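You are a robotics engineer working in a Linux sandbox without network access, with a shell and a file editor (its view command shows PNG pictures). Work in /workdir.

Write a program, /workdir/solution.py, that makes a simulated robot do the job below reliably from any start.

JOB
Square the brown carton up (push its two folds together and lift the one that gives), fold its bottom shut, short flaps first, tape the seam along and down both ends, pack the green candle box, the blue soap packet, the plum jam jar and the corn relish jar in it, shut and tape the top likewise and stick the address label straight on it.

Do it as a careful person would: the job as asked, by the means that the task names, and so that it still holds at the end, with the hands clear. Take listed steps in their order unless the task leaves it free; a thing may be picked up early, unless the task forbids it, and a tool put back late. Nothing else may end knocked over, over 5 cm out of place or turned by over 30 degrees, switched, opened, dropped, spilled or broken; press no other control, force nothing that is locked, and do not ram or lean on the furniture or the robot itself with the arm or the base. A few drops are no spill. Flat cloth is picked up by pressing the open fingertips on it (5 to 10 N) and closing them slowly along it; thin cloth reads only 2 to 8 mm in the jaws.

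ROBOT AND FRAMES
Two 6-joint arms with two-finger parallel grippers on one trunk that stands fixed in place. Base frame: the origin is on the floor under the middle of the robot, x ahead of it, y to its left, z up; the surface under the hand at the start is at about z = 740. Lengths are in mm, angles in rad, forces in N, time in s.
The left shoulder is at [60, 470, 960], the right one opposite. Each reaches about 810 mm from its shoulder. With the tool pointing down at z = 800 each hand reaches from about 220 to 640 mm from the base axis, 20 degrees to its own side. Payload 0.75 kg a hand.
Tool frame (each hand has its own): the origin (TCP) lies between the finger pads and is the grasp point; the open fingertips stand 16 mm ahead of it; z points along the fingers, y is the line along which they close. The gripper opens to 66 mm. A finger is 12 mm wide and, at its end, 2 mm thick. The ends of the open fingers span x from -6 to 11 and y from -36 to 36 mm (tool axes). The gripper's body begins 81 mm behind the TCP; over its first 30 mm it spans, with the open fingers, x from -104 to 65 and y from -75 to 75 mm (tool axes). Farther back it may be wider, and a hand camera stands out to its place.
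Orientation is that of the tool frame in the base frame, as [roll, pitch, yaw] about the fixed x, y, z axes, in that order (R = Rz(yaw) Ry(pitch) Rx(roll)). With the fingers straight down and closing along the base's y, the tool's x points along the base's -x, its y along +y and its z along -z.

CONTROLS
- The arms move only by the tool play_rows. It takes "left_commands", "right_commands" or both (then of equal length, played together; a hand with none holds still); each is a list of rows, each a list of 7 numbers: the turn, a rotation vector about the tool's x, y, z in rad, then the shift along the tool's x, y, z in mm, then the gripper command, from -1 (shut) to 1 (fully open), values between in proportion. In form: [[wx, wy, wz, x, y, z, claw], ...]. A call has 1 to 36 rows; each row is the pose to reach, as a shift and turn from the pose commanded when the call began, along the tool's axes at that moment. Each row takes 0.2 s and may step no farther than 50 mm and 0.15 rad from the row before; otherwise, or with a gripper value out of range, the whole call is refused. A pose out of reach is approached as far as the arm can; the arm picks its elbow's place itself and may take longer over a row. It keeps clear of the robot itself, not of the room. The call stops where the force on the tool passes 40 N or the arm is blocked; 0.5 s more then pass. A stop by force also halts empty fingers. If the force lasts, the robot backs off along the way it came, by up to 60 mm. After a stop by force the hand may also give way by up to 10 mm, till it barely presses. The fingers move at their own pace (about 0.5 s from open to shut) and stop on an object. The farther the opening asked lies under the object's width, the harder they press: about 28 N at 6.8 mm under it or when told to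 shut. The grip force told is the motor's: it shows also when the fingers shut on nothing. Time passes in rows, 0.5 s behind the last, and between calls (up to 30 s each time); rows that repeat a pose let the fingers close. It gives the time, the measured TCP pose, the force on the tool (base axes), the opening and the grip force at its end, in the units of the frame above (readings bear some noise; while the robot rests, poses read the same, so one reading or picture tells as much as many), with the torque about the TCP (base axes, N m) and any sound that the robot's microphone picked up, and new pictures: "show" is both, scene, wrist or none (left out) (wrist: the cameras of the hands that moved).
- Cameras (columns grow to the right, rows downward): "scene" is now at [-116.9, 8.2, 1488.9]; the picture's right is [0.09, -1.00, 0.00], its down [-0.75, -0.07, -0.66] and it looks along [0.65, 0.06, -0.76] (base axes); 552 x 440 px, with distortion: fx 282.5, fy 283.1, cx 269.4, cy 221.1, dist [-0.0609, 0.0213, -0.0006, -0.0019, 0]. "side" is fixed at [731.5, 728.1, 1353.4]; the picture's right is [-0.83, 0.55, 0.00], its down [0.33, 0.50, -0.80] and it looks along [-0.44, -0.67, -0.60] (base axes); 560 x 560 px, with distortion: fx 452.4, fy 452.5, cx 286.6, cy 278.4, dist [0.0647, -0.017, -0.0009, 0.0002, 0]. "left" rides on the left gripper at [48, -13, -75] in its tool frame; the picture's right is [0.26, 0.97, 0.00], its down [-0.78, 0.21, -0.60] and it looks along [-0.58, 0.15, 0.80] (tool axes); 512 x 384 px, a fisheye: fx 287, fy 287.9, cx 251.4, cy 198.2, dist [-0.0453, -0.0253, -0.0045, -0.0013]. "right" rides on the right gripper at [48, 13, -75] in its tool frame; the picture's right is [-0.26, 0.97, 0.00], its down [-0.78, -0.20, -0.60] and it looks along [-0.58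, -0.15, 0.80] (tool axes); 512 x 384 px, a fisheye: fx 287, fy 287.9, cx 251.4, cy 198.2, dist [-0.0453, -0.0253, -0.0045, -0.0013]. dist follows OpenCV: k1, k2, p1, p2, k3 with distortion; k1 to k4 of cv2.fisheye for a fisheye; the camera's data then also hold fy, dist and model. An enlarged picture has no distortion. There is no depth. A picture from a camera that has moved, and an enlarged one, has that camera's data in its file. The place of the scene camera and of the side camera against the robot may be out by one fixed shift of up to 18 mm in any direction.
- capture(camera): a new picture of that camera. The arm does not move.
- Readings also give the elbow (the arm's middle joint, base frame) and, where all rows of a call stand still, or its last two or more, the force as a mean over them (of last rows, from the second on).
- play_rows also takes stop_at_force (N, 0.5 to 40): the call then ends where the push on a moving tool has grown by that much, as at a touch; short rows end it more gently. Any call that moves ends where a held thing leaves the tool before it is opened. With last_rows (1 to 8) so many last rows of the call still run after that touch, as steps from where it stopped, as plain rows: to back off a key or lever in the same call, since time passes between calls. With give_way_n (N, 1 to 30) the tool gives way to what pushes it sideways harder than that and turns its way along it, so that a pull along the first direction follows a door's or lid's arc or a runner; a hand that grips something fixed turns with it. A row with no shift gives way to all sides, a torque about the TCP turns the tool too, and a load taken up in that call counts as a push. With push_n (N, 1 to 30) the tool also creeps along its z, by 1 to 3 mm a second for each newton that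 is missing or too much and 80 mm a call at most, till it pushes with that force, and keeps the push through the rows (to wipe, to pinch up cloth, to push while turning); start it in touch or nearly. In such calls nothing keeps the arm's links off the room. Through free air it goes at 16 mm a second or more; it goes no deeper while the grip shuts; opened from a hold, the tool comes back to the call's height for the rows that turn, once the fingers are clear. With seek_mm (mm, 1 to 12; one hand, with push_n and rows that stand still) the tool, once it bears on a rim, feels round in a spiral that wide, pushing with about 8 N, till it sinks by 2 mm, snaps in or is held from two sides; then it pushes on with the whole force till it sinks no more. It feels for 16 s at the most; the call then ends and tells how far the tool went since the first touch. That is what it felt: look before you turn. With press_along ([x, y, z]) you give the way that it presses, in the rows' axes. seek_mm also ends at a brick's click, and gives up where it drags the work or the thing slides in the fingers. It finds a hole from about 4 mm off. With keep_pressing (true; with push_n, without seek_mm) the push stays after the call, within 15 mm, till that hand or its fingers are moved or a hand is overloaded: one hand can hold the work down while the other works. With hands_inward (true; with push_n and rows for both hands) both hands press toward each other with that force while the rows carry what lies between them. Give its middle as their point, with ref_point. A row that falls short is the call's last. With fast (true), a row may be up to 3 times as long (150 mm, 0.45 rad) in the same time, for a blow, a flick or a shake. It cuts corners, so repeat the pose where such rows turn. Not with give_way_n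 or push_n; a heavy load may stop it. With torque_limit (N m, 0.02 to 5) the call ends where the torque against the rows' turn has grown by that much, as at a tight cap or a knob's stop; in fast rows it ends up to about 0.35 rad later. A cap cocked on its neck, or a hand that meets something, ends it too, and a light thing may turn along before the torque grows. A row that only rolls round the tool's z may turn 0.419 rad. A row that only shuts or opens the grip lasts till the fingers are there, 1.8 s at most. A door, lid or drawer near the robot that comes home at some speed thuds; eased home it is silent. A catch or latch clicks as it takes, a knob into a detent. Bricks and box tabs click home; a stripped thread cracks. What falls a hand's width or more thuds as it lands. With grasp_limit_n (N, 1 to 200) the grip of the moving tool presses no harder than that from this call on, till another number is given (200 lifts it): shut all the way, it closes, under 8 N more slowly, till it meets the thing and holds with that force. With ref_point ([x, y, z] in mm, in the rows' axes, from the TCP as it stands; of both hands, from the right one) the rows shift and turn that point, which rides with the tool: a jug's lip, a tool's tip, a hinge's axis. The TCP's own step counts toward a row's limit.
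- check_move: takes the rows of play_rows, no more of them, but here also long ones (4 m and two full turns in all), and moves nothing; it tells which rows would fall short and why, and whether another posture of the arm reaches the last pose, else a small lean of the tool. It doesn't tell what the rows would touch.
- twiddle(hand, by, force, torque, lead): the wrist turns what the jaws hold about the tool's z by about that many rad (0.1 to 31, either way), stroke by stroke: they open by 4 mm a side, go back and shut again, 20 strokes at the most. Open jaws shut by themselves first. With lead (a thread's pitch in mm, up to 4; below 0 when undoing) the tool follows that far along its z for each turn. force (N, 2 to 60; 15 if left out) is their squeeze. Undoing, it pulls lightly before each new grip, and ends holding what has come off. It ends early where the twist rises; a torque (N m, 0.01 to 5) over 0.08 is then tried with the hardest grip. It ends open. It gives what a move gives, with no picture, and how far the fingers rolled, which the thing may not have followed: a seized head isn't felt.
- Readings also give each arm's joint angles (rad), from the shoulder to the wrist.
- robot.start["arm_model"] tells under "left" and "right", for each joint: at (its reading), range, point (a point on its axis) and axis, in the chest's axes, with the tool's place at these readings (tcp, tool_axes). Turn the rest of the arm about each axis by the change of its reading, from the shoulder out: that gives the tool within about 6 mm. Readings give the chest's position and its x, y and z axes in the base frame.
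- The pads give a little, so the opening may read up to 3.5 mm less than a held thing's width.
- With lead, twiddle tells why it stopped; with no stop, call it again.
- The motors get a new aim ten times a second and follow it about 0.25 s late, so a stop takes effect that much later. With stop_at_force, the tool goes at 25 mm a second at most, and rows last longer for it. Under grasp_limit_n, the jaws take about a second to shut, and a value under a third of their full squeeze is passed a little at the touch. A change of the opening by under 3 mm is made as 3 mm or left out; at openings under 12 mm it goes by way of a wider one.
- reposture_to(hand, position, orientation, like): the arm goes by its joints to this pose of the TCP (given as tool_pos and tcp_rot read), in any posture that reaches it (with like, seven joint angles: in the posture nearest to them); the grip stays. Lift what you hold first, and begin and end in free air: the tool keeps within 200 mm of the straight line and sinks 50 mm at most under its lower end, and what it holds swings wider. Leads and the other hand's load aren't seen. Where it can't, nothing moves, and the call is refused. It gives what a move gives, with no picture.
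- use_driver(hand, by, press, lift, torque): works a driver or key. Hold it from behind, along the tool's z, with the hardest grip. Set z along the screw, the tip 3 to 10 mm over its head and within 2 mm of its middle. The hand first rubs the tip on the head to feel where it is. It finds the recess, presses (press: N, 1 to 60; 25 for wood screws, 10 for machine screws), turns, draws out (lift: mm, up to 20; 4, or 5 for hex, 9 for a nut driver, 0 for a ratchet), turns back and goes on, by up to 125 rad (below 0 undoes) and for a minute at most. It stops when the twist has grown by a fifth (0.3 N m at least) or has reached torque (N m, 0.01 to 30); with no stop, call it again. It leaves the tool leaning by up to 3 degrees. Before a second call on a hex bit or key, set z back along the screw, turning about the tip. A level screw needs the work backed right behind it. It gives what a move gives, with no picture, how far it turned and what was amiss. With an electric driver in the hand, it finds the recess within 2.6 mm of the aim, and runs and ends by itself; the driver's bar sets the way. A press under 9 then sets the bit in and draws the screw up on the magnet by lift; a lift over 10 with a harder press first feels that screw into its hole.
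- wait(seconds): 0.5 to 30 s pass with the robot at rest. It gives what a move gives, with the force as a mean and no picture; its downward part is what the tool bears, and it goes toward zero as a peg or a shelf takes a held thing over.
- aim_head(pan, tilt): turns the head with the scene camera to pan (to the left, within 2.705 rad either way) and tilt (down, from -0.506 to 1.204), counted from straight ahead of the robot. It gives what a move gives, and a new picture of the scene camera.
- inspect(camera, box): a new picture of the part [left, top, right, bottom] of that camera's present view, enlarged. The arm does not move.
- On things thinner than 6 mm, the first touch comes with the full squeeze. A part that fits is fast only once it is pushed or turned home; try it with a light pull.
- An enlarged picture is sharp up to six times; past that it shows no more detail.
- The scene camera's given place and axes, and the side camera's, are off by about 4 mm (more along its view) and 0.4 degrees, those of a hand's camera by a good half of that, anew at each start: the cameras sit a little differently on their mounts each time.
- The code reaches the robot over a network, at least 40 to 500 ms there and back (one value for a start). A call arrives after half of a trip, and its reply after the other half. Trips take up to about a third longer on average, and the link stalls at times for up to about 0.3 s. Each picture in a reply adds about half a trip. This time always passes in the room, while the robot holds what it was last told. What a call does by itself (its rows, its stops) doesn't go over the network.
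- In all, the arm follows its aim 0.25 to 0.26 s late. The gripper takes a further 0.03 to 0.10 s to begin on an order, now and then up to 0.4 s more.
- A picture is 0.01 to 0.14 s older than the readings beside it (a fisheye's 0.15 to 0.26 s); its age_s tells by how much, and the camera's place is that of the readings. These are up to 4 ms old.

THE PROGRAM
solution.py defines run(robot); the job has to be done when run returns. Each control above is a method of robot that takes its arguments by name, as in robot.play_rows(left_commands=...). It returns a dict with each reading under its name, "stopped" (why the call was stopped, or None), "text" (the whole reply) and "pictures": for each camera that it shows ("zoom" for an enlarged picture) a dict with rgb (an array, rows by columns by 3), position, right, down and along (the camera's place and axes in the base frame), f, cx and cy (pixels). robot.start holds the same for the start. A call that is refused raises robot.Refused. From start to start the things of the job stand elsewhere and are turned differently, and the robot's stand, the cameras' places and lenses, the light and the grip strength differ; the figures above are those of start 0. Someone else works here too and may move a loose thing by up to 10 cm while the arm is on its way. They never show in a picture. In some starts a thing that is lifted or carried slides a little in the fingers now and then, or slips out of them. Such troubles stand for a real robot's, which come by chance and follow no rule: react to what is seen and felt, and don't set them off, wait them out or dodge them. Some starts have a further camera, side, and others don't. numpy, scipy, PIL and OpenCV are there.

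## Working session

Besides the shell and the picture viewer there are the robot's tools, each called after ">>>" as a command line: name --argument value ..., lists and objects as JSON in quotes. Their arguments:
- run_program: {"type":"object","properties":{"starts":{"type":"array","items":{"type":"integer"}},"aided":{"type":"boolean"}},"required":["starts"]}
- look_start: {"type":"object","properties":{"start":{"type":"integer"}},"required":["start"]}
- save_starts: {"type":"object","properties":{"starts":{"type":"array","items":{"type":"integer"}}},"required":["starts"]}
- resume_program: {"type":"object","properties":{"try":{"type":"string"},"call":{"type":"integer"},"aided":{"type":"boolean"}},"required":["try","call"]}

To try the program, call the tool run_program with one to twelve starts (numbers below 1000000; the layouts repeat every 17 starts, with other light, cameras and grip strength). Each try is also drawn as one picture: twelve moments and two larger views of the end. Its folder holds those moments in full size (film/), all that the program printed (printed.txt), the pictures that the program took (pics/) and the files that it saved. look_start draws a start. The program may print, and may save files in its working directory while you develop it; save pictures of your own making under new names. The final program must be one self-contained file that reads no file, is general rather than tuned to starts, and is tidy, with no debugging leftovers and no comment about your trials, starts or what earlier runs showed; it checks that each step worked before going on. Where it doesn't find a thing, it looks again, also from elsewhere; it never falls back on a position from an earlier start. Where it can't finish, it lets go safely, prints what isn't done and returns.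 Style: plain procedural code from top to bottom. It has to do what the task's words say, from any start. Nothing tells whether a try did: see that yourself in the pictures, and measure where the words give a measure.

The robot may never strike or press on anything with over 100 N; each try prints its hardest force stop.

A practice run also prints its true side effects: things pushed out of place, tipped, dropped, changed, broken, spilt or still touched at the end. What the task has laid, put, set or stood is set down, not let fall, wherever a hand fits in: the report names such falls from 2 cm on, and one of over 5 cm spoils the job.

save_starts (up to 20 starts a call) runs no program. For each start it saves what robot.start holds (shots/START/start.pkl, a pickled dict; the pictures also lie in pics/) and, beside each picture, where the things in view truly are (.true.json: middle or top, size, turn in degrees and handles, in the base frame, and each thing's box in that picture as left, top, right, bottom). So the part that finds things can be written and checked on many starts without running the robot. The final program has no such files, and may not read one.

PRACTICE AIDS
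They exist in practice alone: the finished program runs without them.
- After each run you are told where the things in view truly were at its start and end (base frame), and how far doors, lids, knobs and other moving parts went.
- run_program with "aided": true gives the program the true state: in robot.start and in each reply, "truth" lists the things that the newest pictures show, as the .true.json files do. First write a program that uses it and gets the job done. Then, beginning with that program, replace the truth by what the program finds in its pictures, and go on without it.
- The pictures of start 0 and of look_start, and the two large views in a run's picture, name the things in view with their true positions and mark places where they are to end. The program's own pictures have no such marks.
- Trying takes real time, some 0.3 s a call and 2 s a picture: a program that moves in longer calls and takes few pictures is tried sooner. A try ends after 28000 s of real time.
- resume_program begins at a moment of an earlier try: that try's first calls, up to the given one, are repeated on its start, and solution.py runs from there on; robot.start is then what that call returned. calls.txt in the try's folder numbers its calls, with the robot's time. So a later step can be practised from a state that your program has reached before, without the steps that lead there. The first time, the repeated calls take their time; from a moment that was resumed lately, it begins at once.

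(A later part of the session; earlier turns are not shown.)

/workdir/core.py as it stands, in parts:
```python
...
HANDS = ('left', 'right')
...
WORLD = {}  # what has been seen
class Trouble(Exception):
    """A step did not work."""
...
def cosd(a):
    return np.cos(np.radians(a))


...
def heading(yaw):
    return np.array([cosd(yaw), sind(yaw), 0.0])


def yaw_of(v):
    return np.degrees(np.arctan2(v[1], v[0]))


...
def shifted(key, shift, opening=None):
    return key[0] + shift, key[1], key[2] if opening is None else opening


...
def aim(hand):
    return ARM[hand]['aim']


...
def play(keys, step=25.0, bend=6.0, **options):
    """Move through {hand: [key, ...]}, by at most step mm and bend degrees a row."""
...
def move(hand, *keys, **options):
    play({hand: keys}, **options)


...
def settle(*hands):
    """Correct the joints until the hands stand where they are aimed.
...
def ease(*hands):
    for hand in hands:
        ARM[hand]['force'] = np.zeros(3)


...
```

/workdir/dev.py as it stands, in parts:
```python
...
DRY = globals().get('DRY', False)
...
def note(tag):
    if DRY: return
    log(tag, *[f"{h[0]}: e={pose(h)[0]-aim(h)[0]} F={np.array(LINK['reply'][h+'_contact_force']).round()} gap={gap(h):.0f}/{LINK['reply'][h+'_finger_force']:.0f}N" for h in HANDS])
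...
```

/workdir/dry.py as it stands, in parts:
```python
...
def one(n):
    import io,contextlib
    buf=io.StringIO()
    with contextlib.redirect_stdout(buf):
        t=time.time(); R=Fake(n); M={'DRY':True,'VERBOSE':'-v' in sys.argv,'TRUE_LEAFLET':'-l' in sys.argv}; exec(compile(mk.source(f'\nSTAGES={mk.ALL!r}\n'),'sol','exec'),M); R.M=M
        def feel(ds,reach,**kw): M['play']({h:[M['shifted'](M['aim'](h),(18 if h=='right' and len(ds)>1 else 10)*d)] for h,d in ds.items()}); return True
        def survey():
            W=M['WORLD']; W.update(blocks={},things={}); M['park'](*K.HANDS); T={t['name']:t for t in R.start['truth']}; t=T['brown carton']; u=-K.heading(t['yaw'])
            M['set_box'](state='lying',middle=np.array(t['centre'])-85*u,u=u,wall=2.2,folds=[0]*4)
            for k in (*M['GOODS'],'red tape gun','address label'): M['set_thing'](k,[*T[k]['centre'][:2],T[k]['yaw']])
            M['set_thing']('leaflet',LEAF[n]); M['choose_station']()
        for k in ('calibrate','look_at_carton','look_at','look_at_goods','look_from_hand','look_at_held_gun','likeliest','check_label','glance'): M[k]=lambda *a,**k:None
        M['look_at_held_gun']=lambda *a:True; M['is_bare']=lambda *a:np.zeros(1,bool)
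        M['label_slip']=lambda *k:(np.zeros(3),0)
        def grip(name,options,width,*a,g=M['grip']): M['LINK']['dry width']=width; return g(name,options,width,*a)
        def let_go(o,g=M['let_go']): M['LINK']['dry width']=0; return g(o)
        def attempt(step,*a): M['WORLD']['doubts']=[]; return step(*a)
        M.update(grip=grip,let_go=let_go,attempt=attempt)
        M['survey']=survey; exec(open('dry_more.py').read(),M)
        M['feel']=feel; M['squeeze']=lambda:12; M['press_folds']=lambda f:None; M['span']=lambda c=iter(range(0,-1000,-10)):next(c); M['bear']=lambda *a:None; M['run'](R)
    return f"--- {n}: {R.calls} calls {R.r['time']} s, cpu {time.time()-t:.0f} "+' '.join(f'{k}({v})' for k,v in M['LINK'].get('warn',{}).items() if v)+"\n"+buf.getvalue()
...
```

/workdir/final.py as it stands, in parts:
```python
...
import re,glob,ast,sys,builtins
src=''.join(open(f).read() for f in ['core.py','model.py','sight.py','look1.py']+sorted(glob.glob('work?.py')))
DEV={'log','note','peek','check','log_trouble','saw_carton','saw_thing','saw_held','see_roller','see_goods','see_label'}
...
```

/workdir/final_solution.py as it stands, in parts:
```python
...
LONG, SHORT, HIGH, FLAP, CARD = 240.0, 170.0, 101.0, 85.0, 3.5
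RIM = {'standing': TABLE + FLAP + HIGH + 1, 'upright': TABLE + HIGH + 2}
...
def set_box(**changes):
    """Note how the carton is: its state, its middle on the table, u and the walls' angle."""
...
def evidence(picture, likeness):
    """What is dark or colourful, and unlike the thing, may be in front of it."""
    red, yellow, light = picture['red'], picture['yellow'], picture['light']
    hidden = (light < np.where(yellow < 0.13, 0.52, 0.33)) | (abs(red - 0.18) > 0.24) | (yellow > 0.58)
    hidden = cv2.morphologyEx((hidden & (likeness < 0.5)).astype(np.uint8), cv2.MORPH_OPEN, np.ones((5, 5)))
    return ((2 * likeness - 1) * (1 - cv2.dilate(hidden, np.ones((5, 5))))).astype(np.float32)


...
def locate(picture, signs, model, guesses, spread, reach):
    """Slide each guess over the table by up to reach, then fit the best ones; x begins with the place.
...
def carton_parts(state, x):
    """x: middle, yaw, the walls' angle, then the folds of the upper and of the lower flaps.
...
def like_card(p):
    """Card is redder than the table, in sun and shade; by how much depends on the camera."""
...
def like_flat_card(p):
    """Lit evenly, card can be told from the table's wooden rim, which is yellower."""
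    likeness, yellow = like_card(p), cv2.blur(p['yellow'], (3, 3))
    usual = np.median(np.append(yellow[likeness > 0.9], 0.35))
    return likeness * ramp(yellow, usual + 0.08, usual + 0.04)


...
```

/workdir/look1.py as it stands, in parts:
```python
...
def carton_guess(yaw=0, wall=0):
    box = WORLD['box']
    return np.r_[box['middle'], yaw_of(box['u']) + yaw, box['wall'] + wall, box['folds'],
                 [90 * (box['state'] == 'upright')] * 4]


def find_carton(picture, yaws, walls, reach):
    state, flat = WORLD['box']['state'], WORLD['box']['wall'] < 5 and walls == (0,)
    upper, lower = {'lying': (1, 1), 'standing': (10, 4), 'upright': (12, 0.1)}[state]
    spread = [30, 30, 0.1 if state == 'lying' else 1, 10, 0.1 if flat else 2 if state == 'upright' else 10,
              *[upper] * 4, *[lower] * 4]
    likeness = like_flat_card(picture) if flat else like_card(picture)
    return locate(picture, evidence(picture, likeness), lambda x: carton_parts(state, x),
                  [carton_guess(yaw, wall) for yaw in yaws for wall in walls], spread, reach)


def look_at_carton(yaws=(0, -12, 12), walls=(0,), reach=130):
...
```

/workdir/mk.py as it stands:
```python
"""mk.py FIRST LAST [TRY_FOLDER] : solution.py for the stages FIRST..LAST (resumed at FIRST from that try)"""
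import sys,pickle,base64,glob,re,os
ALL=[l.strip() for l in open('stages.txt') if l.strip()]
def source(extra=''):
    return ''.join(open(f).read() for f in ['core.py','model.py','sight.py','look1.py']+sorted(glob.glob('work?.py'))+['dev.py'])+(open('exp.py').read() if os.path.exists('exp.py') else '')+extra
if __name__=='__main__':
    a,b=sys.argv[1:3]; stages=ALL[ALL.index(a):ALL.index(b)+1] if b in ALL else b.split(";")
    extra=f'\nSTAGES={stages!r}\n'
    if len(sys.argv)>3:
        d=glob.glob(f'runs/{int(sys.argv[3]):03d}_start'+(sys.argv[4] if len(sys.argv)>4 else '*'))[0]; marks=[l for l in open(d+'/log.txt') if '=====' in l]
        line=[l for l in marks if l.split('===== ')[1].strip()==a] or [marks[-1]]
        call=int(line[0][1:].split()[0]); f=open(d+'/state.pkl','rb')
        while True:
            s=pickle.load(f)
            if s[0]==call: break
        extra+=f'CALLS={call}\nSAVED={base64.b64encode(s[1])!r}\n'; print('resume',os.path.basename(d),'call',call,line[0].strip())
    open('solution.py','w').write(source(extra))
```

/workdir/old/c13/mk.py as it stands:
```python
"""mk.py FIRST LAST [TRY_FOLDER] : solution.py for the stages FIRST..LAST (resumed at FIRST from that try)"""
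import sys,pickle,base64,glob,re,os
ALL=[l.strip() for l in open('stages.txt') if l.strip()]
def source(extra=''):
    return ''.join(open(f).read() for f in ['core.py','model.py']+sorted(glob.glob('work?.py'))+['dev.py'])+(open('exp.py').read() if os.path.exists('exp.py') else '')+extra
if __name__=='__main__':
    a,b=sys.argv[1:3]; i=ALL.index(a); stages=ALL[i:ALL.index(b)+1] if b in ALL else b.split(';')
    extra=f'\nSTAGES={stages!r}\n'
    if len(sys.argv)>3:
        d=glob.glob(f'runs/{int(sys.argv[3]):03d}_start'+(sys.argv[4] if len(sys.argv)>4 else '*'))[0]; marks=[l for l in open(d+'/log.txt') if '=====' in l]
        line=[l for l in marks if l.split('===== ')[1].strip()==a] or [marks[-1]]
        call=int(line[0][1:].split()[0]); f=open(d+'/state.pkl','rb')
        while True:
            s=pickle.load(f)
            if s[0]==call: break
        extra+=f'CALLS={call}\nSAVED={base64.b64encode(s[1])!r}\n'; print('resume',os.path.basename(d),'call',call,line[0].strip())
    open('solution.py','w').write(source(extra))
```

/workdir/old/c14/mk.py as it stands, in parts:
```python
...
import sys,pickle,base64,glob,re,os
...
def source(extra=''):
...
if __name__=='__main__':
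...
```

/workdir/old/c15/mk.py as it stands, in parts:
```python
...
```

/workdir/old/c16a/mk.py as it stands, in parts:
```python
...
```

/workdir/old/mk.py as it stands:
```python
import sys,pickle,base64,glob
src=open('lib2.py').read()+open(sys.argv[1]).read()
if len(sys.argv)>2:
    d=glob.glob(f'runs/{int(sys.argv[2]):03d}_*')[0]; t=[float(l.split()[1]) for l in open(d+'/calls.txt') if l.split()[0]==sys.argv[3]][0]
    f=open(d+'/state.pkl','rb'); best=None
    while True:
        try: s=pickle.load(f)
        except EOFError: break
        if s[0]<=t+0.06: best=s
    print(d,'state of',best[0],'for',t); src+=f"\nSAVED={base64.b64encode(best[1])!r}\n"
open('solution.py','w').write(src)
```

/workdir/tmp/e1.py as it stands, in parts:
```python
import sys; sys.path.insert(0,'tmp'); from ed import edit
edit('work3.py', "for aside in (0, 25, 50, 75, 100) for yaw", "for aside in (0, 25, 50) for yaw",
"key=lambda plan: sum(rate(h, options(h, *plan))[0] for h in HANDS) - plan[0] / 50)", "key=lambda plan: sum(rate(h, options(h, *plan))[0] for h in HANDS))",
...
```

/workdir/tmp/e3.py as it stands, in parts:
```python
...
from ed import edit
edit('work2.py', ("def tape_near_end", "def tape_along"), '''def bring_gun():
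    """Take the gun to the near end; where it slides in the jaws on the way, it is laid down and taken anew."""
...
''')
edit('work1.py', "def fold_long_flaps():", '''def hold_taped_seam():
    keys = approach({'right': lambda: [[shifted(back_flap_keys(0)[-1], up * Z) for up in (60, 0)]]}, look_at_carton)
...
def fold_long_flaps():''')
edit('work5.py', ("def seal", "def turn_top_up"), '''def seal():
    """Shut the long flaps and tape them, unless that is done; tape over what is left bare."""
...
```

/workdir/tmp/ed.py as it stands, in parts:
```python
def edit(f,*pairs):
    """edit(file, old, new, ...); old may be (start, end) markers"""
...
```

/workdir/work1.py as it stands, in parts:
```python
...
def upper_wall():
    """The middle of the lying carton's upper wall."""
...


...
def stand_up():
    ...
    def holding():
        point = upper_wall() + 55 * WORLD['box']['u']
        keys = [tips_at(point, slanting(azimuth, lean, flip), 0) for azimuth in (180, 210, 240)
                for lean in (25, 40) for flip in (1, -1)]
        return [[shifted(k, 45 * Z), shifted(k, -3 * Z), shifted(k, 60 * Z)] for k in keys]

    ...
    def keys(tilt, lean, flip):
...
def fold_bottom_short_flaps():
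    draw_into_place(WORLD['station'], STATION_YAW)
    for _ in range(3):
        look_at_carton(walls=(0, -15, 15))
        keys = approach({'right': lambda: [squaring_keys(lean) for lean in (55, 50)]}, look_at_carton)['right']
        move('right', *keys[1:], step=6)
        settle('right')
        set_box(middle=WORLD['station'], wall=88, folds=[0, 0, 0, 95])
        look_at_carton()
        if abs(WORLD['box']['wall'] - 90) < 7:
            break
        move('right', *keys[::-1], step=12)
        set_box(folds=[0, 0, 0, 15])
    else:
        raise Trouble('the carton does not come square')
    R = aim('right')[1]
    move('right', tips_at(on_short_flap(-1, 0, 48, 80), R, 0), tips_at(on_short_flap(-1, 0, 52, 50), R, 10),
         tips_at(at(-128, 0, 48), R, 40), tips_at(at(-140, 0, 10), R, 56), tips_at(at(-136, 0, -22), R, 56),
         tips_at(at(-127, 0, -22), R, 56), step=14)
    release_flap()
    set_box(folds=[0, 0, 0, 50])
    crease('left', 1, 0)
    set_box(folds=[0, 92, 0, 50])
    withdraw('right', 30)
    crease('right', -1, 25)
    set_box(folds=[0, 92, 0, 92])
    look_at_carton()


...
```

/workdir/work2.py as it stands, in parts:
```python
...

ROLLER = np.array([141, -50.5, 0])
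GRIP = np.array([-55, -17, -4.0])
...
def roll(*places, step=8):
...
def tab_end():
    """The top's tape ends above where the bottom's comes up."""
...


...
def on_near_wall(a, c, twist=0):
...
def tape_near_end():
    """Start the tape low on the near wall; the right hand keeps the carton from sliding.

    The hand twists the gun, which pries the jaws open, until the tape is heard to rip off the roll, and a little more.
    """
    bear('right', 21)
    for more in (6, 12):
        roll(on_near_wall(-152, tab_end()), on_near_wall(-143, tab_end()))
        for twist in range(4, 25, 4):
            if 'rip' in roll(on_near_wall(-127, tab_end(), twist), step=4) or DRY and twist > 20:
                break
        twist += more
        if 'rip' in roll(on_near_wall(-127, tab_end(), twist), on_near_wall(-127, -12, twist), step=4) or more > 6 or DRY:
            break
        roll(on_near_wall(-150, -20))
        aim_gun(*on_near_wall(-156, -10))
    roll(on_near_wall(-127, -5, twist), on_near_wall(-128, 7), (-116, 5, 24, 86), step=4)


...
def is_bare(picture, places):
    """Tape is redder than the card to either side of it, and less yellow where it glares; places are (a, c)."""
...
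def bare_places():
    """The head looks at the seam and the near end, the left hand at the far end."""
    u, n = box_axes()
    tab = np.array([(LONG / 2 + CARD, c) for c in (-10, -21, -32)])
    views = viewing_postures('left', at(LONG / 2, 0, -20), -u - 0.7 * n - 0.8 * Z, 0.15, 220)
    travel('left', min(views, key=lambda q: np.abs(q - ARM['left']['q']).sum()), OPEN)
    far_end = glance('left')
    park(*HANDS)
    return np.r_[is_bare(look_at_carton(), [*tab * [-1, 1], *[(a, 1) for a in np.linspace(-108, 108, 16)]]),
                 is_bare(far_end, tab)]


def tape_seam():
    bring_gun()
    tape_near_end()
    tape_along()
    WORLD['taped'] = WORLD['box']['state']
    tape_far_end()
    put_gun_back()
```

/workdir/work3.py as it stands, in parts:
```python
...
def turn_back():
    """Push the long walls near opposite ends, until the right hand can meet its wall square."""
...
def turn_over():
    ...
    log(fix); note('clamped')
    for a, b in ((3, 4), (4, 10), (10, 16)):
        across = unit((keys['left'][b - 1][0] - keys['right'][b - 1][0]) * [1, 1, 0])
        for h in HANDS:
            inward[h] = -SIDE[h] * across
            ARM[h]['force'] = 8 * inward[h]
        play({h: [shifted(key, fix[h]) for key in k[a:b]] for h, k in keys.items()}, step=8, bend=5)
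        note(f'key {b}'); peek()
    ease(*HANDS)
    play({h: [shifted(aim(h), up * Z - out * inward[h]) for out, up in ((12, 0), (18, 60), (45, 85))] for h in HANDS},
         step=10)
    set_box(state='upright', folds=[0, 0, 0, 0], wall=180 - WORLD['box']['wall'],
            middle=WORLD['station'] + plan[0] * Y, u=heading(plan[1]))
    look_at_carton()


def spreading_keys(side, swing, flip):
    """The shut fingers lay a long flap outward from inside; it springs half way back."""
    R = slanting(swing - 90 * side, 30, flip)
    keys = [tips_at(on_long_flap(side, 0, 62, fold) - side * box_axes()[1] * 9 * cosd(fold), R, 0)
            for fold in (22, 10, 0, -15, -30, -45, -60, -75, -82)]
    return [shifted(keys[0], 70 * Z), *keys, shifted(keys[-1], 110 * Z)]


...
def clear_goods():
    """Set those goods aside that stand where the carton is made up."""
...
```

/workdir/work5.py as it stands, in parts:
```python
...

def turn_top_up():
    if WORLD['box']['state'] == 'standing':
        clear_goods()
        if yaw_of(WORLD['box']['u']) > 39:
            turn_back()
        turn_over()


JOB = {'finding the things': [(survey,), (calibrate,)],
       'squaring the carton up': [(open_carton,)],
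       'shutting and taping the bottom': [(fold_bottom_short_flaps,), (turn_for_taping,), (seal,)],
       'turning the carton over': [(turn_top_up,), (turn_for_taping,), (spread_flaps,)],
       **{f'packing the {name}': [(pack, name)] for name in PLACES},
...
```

```bash
cd /workdir && export OMP_NUM_THREADS=1; python3 - <<'E'
import sys; sys.path.insert(0,'tmp')
from ed import edit
edit('look1.py',"""    likeness = like_flat_card(picture) if flat else like_card(picture)
    return locate(picture, evidence(picture, likeness), lambda x: carton_parts(state, x),
                  [carton_guess(yaw, wall) for yaw in yaws for wall in walls], spread, reach)
""","""    signs = evidence(picture, like_flat_card(picture) if flat else like_card(picture))
    found = [locate(picture, signs, lambda x: carton_parts(state, x), [carton_guess(yaw, wall) for yaw in yaws],
                    spread, reach) for wall in walls]
    return max(found, key=lambda f: f[2])
""")
edit('work1.py',"""        point = upper_wall() + 55 * WORLD['box']['u']
""","""        over_base = min(55, 100 + SHORT * cosd(WORLD['box']['wall']))
        point = upper_wall() + max(0, over_base) * WORLD['box']['u']
""","""        move('right', *keys[1:], step=6)
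        settle('right')
""","""        move('right', *keys[1:], step=6)
        note('squared')
""")
edit('work2.py',"""def tape_seam():""",'''def bottom_is_up():
    """Either way up the carton has the same outline, so the tape has to tell."""
    top = RIM['standing'] + 1 - RIM[WORLD['box']['state']]
    return is_bare(look_at_carton(), [(a, top) for a in SEAM]).mean() < 0.35


def tape_seam():''',"[(a, 1) for a in np.linspace(-108, 108, 16)]","[(a, 1) for a in SEAM]",
"ROLLER = np.array([141","SEAM = np.linspace(-108, 108, 16)\nROLLER = np.array([141",
"""        if 'rip' in roll(on_near_wall(-127, tab_end(), twist), on_near_wall(-127, -12, twist), step=4) or more > 6 or DRY:
""","""        heard = roll(on_near_wall(-127, tab_end(), twist), on_near_wall(-127, -12, twist), step=4)
        if 'rip' in heard or more > 6 or DRY:
""")
edit('work3.py',("    ease(*HANDS)\n    play({h: [shifted(aim(h), up * Z","\n\ndef spreading_keys"),"""    set_box(state='upright', folds=[0, 0, 0, 0], wall=180 - WORLD['box']['wall'],
            middle=WORLD['station'] + plan[0] * Y, u=heading(plan[1]))
    ease(*HANDS)
    play({h: [shifted(aim(h), up * Z - out * inward[h]) for out, up in ((13, 0), (14, 0), (18, 60), (45, 85))]
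          for h in HANDS}, step=10)
""")
edit('work5.py',("def turn_top_up():","\n\nJOB ="),"""def turn_top_up():
    if bottom_is_up():
        set_box(state='standing', folds=[90, 92, 90, 92])
        clear_goods()
        if yaw_of(WORLD['box']['u']) > 39:
            turn_back()
        turn_over()
        if bottom_is_up():
            raise Trouble('the carton has not turned over')
    set_box(state='upright', folds=[0, 0, 0, 0])
    look_at_carton()
""")
edit('dry.py',"M['label_slip']=","M['bottom_is_up']=lambda:M['WORLD']['box']['state']=='standing'\n        M['label_slip']=")
E
cat dry_more.py; python3 dry.py | grep -v option; cat work4.py; sed -n 172,250p look1.py
```

```text
--- 0: 314 calls 792.6 s, cpu 8 lay_label:l(arm=-12)
--- 1: 316 calls 798.4 s, cpu 9 lay_label:l(arm=-12)
--- 2: 321 calls 826.0 s, cpu 8 pack,'corn relish jar':l5(carton=-6) lay_label:l(arm=-12)
--- 3: 325 calls 830.8 s, cpu 9 pack,'blue soap packet':l7(carton=-1) lay_label:l(arm=-12)
--- 4: 325 calls 832.6 s, cpu 9 pack,'green candle box':l8(jam=-3) pack,'blue soap packet':l7(stand=-18) lay_label:l(arm=-12)
--- 5: 334 calls 825.4 s, cpu 10 lay_label:l(arm=-12)
--- 6: 329 calls 835.8 s, cpu 9 pack,'green candle box':l8(relish=-3) lay_label:l(arm=-13)
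--- 7: 308 calls 786.4 s, cpu 8 lay_label:l(arm=-12)
--- 8: 318 calls 827.0 s, cpu 9 lay_label:l(arm=-14)
--- 9: 323 calls 822.8 s, cpu 8 lay_label:l(arm=-12)
--- 10: 335 calls 835.6 s, cpu 10 open_carton:r(feeder=-17) lay_label:l(arm=-12)
--- 11: 327 calls 832.2 s, cpu 10 open_carton:r(feeder=-17) pack,'green candle box':l8(jam=-5) lay_label:l(arm=-13)
--- 12: 320 calls 799.2 s, cpu 8 lay_label:l(arm=-12)
--- 13: 312 calls 802.2 s, cpu 8 lay_label:l(arm=-12)
--- 14: 324 calls 824.8 s, cpu 10 pack,'green candle box':l8(jam=-6) pack,'blue soap packet':l7(carton=-3) lay_label:l(arm=-12)
--- 15: 331 calls 840.6 s, cpu 10 lay_label:l(arm=-13)
--- 16: 310 calls 785.4 s, cpu 8 turn_over:r(table=-8,feeder=-7) lay_label:l(arm=-12)


# ------------------------------------------------------ the top and the label

LABEL_PLACE = -39.0  # across the carton


def far_flap_keys(azimuth, lean, flip):
    """The shut left fingers fold the far flap and hold it on their own side of the seam."""
    R = slanting(azimuth, lean, flip)
    keys = [tips_at(on_short_flap(1, b, r, fold), R, 0)
            for fold, b, r in ((0, 0, 66), (25, 0, 62), (45, 5, 58), (70, 18, 56), (90, 28, 55), (102, 28, 55))]
    return [shifted(keys[0], 25 * box_axes()[0] + 8 * Z), *keys, shifted(keys[-1], 110 * Z + 10 * box_axes()[1])]


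def shut_top():
    """The goods lie under the far flap, so that one is held until the back flap covers it."""
    keys = approach({'left': lambda: [far_flap_keys(azimuth, lean, flip) for azimuth in (215, 235)
                                      for lean in (35, 28) for flip in (1, -1)],
                     'right': lambda: [creasing_keys(-1, 0, 170, roll, flip)
                                       for roll in (0, 10, -10, -20) for flip in (1, -1)]}, look_at_carton)
    half = len(keys['right']) // 2 + 1
    play({h: k[1:7] for h, k in keys.items()}, step=6)
    set_box(folds=[-40, 95, -40, 92])
    note('short flaps'); peek()
    move('right', *keys['right'][7:half], step=6)
    move('right', *keys['right'][half:], step=10)
    back = approach({'right': lambda: [back_flap_keys(-45)]}, look_at_carton, ('carton',))['right']
    move('right', *back[1:-5], step=7)
    set_box(folds=[-40, 90, 88, 92])
    note('back flap'); peek()
    move('left', keys['left'][-1], step=15)
    front = approach({'left': lambda: front_flap_options(-45)}, look_at_carton)['left']
    move('left', *front[1:], step=7)
    hold_seam(back[-5:])


def label_key(centre, yaw, slant, flip, tilt, opening):
    """The key that has the flat label by the right corner of its free end."""
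    right, ahead = heading(yaw), heading(yaw + 90)
    R = axes((ahead * sind(slant) - right * cosd(slant)) * cosd(tilt) - Z * sind(tilt), flip * Z)
    return tips_at(centre - 43 * ahead + 16 * right, R, opening)


def labelling_keys(slant, tilt, flip):
    centre, yaw = WORLD['things']['address label']
    pinch, ahead = label_key(centre, yaw, slant, flip, tilt, 36), heading(yaw + 90)
    there = label_key(at(0, LABEL_PLACE, 0), yaw_of(WORLD['box']['u']) - 90, slant, flip, 4, 0)
    return [shifted(pinch, -45 * pinch[1][:, 2] * [1, 1, 0] - 15 * ahead), pinch, shifted(pinch, 10 * Z - 10 * ahead, 0),
            shifted(pinch, 40 * Z - 20 * ahead, 0), shifted(pinch, 130 * Z - 20 * ahead, 0),
            shifted(there, 110 * Z), shifted(there, 75 * Z), shifted(there, 10 * Z)]


def pressing_options():
    """Two left fingertips press on each quarter of the label."""
    places = [at(a, LABEL_PLACE + b, -6) for a, b in ((28, 10), (-28, 10), (-28, -20), (28, -20))]
    return [[tips_at(place + up * Z, R, 27) for place in places for up in (32, 0, 32)]
            for R in (slanting(-90, lean, flip) for lean in (15, 25, 35) for flip in (1, -1))]


def label_slip(centre, yaw):
    """See how the label, which droops from the fingers, is shifted and turned from where it should be."""
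    def model(x):
        ends = np.cumsum([-57 * Y, *[28.5 * turn(X, -share * x[3]) @ Y for share in (0, 0.7, 1.1, 1.25)]], 0)
        strips = np.array([[end + 38 * s * X for end in ends[i:i + 2] for s in (1, -1)] for i in range(4)])
        return list(centre + [x[0], x[1], 0] + strips @ (turn(Z, yaw + x[2]) @ turn(Y, x[4])).T)

    picture = zoom(centre, 140)
    x, _, match = fit(picture, evidence(picture, like_paper(picture)), model, [0, 0, 0, 24, -4], [8, 8, 8, 6, 2],
                      (40, 30, 20, 12, 8, 5, 4, 4))
    log('   label in hand', x, round(match, 2))
    if match < 0.3:
        raise Trouble('the label is not in the fingers')
    return np.append(x[:2] - np.clip(x[:2], -5, 5), 0), x[2]


def check_label():
    picture, yaw = look_at_carton(), yaw_of(WORLD['box']['u']) - 90
    up = (RIM['upright'] + 2 - TABLE - LOOKS['address label'][1]) * Z
    x, match, _ = locate(picture, 2 * like_paper(picture) - 1, lambda x: [thing_parts('address label', x)[0] + up],
                         [(*at(0, LABEL_PLACE, 0)[:2], yaw + more) for more in (0, -15, 15)], [30, 30, 15], 40)
    log('   label on top', where(np.r_[x[:2], 0])[:2], round(x[2] - yaw, 1), round(match, 2))
    if match < 0.5 or abs(x[2] - yaw) > 8:
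        raise Trouble('the label is not straight on the carton')


def lay_label():
    """The right hand lays the label down from its far end on; the left one holds it while the right lets go."""
    park('left')
    keys = approach({'right': lambda: [labelling_keys(slant, tilt, flip) for tilt in (10, 22, 30)
                                       for slant in (25, 10, 40, 2) for flip in (1, -1)]},
                    lambda: look_at('address label'), ('carton', 'arm', 'feeder'))['right']
    planned, yaw = at(0, LABEL_PLACE, 0), yaw_of(WORLD['box']['u'])
    move('right', keys[1], step=10)
    settle('right'); see_label('at')
    jaws('right', 0); note('shut')
    move('right', *keys[2:5], step=10)
    move('right', *keys[5:7], step=16)
    settle('right'); see_label('over')
    shift, twist = label_slip(planned + 75 * Z, yaw - 90)
    look_at_carton()
    u, n = box_axes()
    R = turn(Z, yaw_of(u) - yaw - twist)
    laid = at(0, LABEL_PLACE, 0) + R @ (keys[7][0] - planned - shift), R @ keys[7][1], 0
    move('right', *[shifted(laid, (up - 10) * Z + up**2 / 170 * u) for up in (70, 55, 40, 25, 10)], step=6); see_label('up 10')
    press = approach({'left': pressing_options}, look_at_carton, ('carton',))['left']
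    move('left', press[1], step=8)
    bear('left', 14); see_label('held')
    move('right', shifted(aim('right'), 8 * Z, 16), shifted(aim('right'), 8 * Z, 16))
    withdraw('right', 60, step=8); see_label('gone')
    park('right')
    ease('left')
    move('left', press[2], step=10)


def press_label():
    keys = approach({'left': pressing_options}, look_at_carton)['left']
    for i in range(0, len(keys), 3):
        move('left', *keys[i:i + 2], step=10)
        bear('left', 11)
        ease('left')
        move('left', keys[i + 2], step=15)
    withdraw('left', 50)
    park('left'); see_label('end')
    check_label()

def find(picture, name, place, yaws, reach):
    """Look for a thing round a place in a picture, note it if it is there, and say how well it matches."""
    likeness = LOOKS[name][2](picture)
    signs = 2 * likeness - 1 if name == 'address label' else evidence(picture, likeness)
    if 'jar' in name:
        centre, yaw = WORLD['things']['red tape gun']
        signs = np.minimum(signs, 1 - silhouette(picture, thing_parts('red tape gun', [*centre[:2], yaw])))
    x, match, _ = locate(picture, signs, lambda x: thing_parts(name, x), [(*place[:2], yaw) for yaw in yaws],
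                         [30, 30, 0.1 if 'jar' in name else 15], reach)
    saw_thing(name, x, match)
    if name == 'address label':
        match -= 0.3  # the bare feeder has white on it too
    if match > 0.3:
        set_thing(name, x)
    return match


def turns_of(name, yaw):
    return [0] if 'jar' in name else yaw + np.arange(-80, 81, 16) / (1.6 if name in ('leaflet', 'address label') else 1)


def look_for(names, place, half, yaw=0):
    """Find things with the head camera, in ever wider views."""
    for wider in (1, 1.35, 1.8):
        picture = zoom(place, wider * half)
        names = [name for name in names if find(picture, name, place, turns_of(
            name, WORLD['things'].get(name, (place, yaw))[1]), 1.2 * wider * half) <= 0.3]
        if not names:
            return
    raise Trouble(f'the {names[0]} is not to be seen')


def look_at(name):
    look_for([name], WORLD['things'][name][0], 260 if name == 'red tape gun' else 180)


def look_at_goods():
    names = [name for name in ('red tape gun', *GOODS) if name in WORLD['blocks']]
    places = np.array([WORLD['things'][name][0] for name in names])
    if names:
        look_for(names, (places.min(0) + places.max(0)) / 2, 300)


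def look_from_hand(name):
    """Where the left hand's camera does not see a thing close by, the head looks for it."""
    centre, yaw = WORLD['things'][name]
    match = find(glance('left'), name, centre, [yaw], 30)
    if match < (0.3 if np.linalg.norm(WORLD['things'][name][0] - centre) < 12 else 0.6):
        set_thing(name, [*centre[:2], yaw])
        if WORLD.pop('confirmed', None) != name:
            park('left')
            look_at_goods()
            WORLD['confirmed'] = np.linalg.norm(WORLD['things'][name][0] - centre) < 8 and name


def choose_station():
    WORLD['station'] = np.array([np.clip(WORLD['box']['middle'][0] - 55, 365, 392), 5, TABLE])


def survey():
    """Find everything on the table."""
    WORLD.update(blocks={}, things={})
    CASTS.clear()
    park(*HANDS)
    view = develop(LINK['robot'].aim_head(pan=0.0, tilt=0.9), 'scene')
    WORLD['view'] = {key: view[key] for key in ('position', 'axes', 'f', 'middle', 'size')}
    set_box(state='lying', middle=on_plane(view, view['middle'] + [0, 20], TABLE), u=Y, wall=2.2, folds=[0, 0, 0, 0])
    look_at_carton(range(-30, 31, 15), reach=250)
    look_at_carton()
    middle = WORLD['box']['middle']
    look_for(['red tape gun', *GOODS], middle + [60, 390, 0], 340, -90)
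    look_for(['address label'], middle + [100, -300, 75], 260, -90)
    look_for(['leaflet'], middle + [360, 0, 130], 420)
    choose_station()
```

```bash
cd /workdir && export OMP_NUM_THREADS=1; python3 mk.py survey press_label
```

```text
(no output)
```

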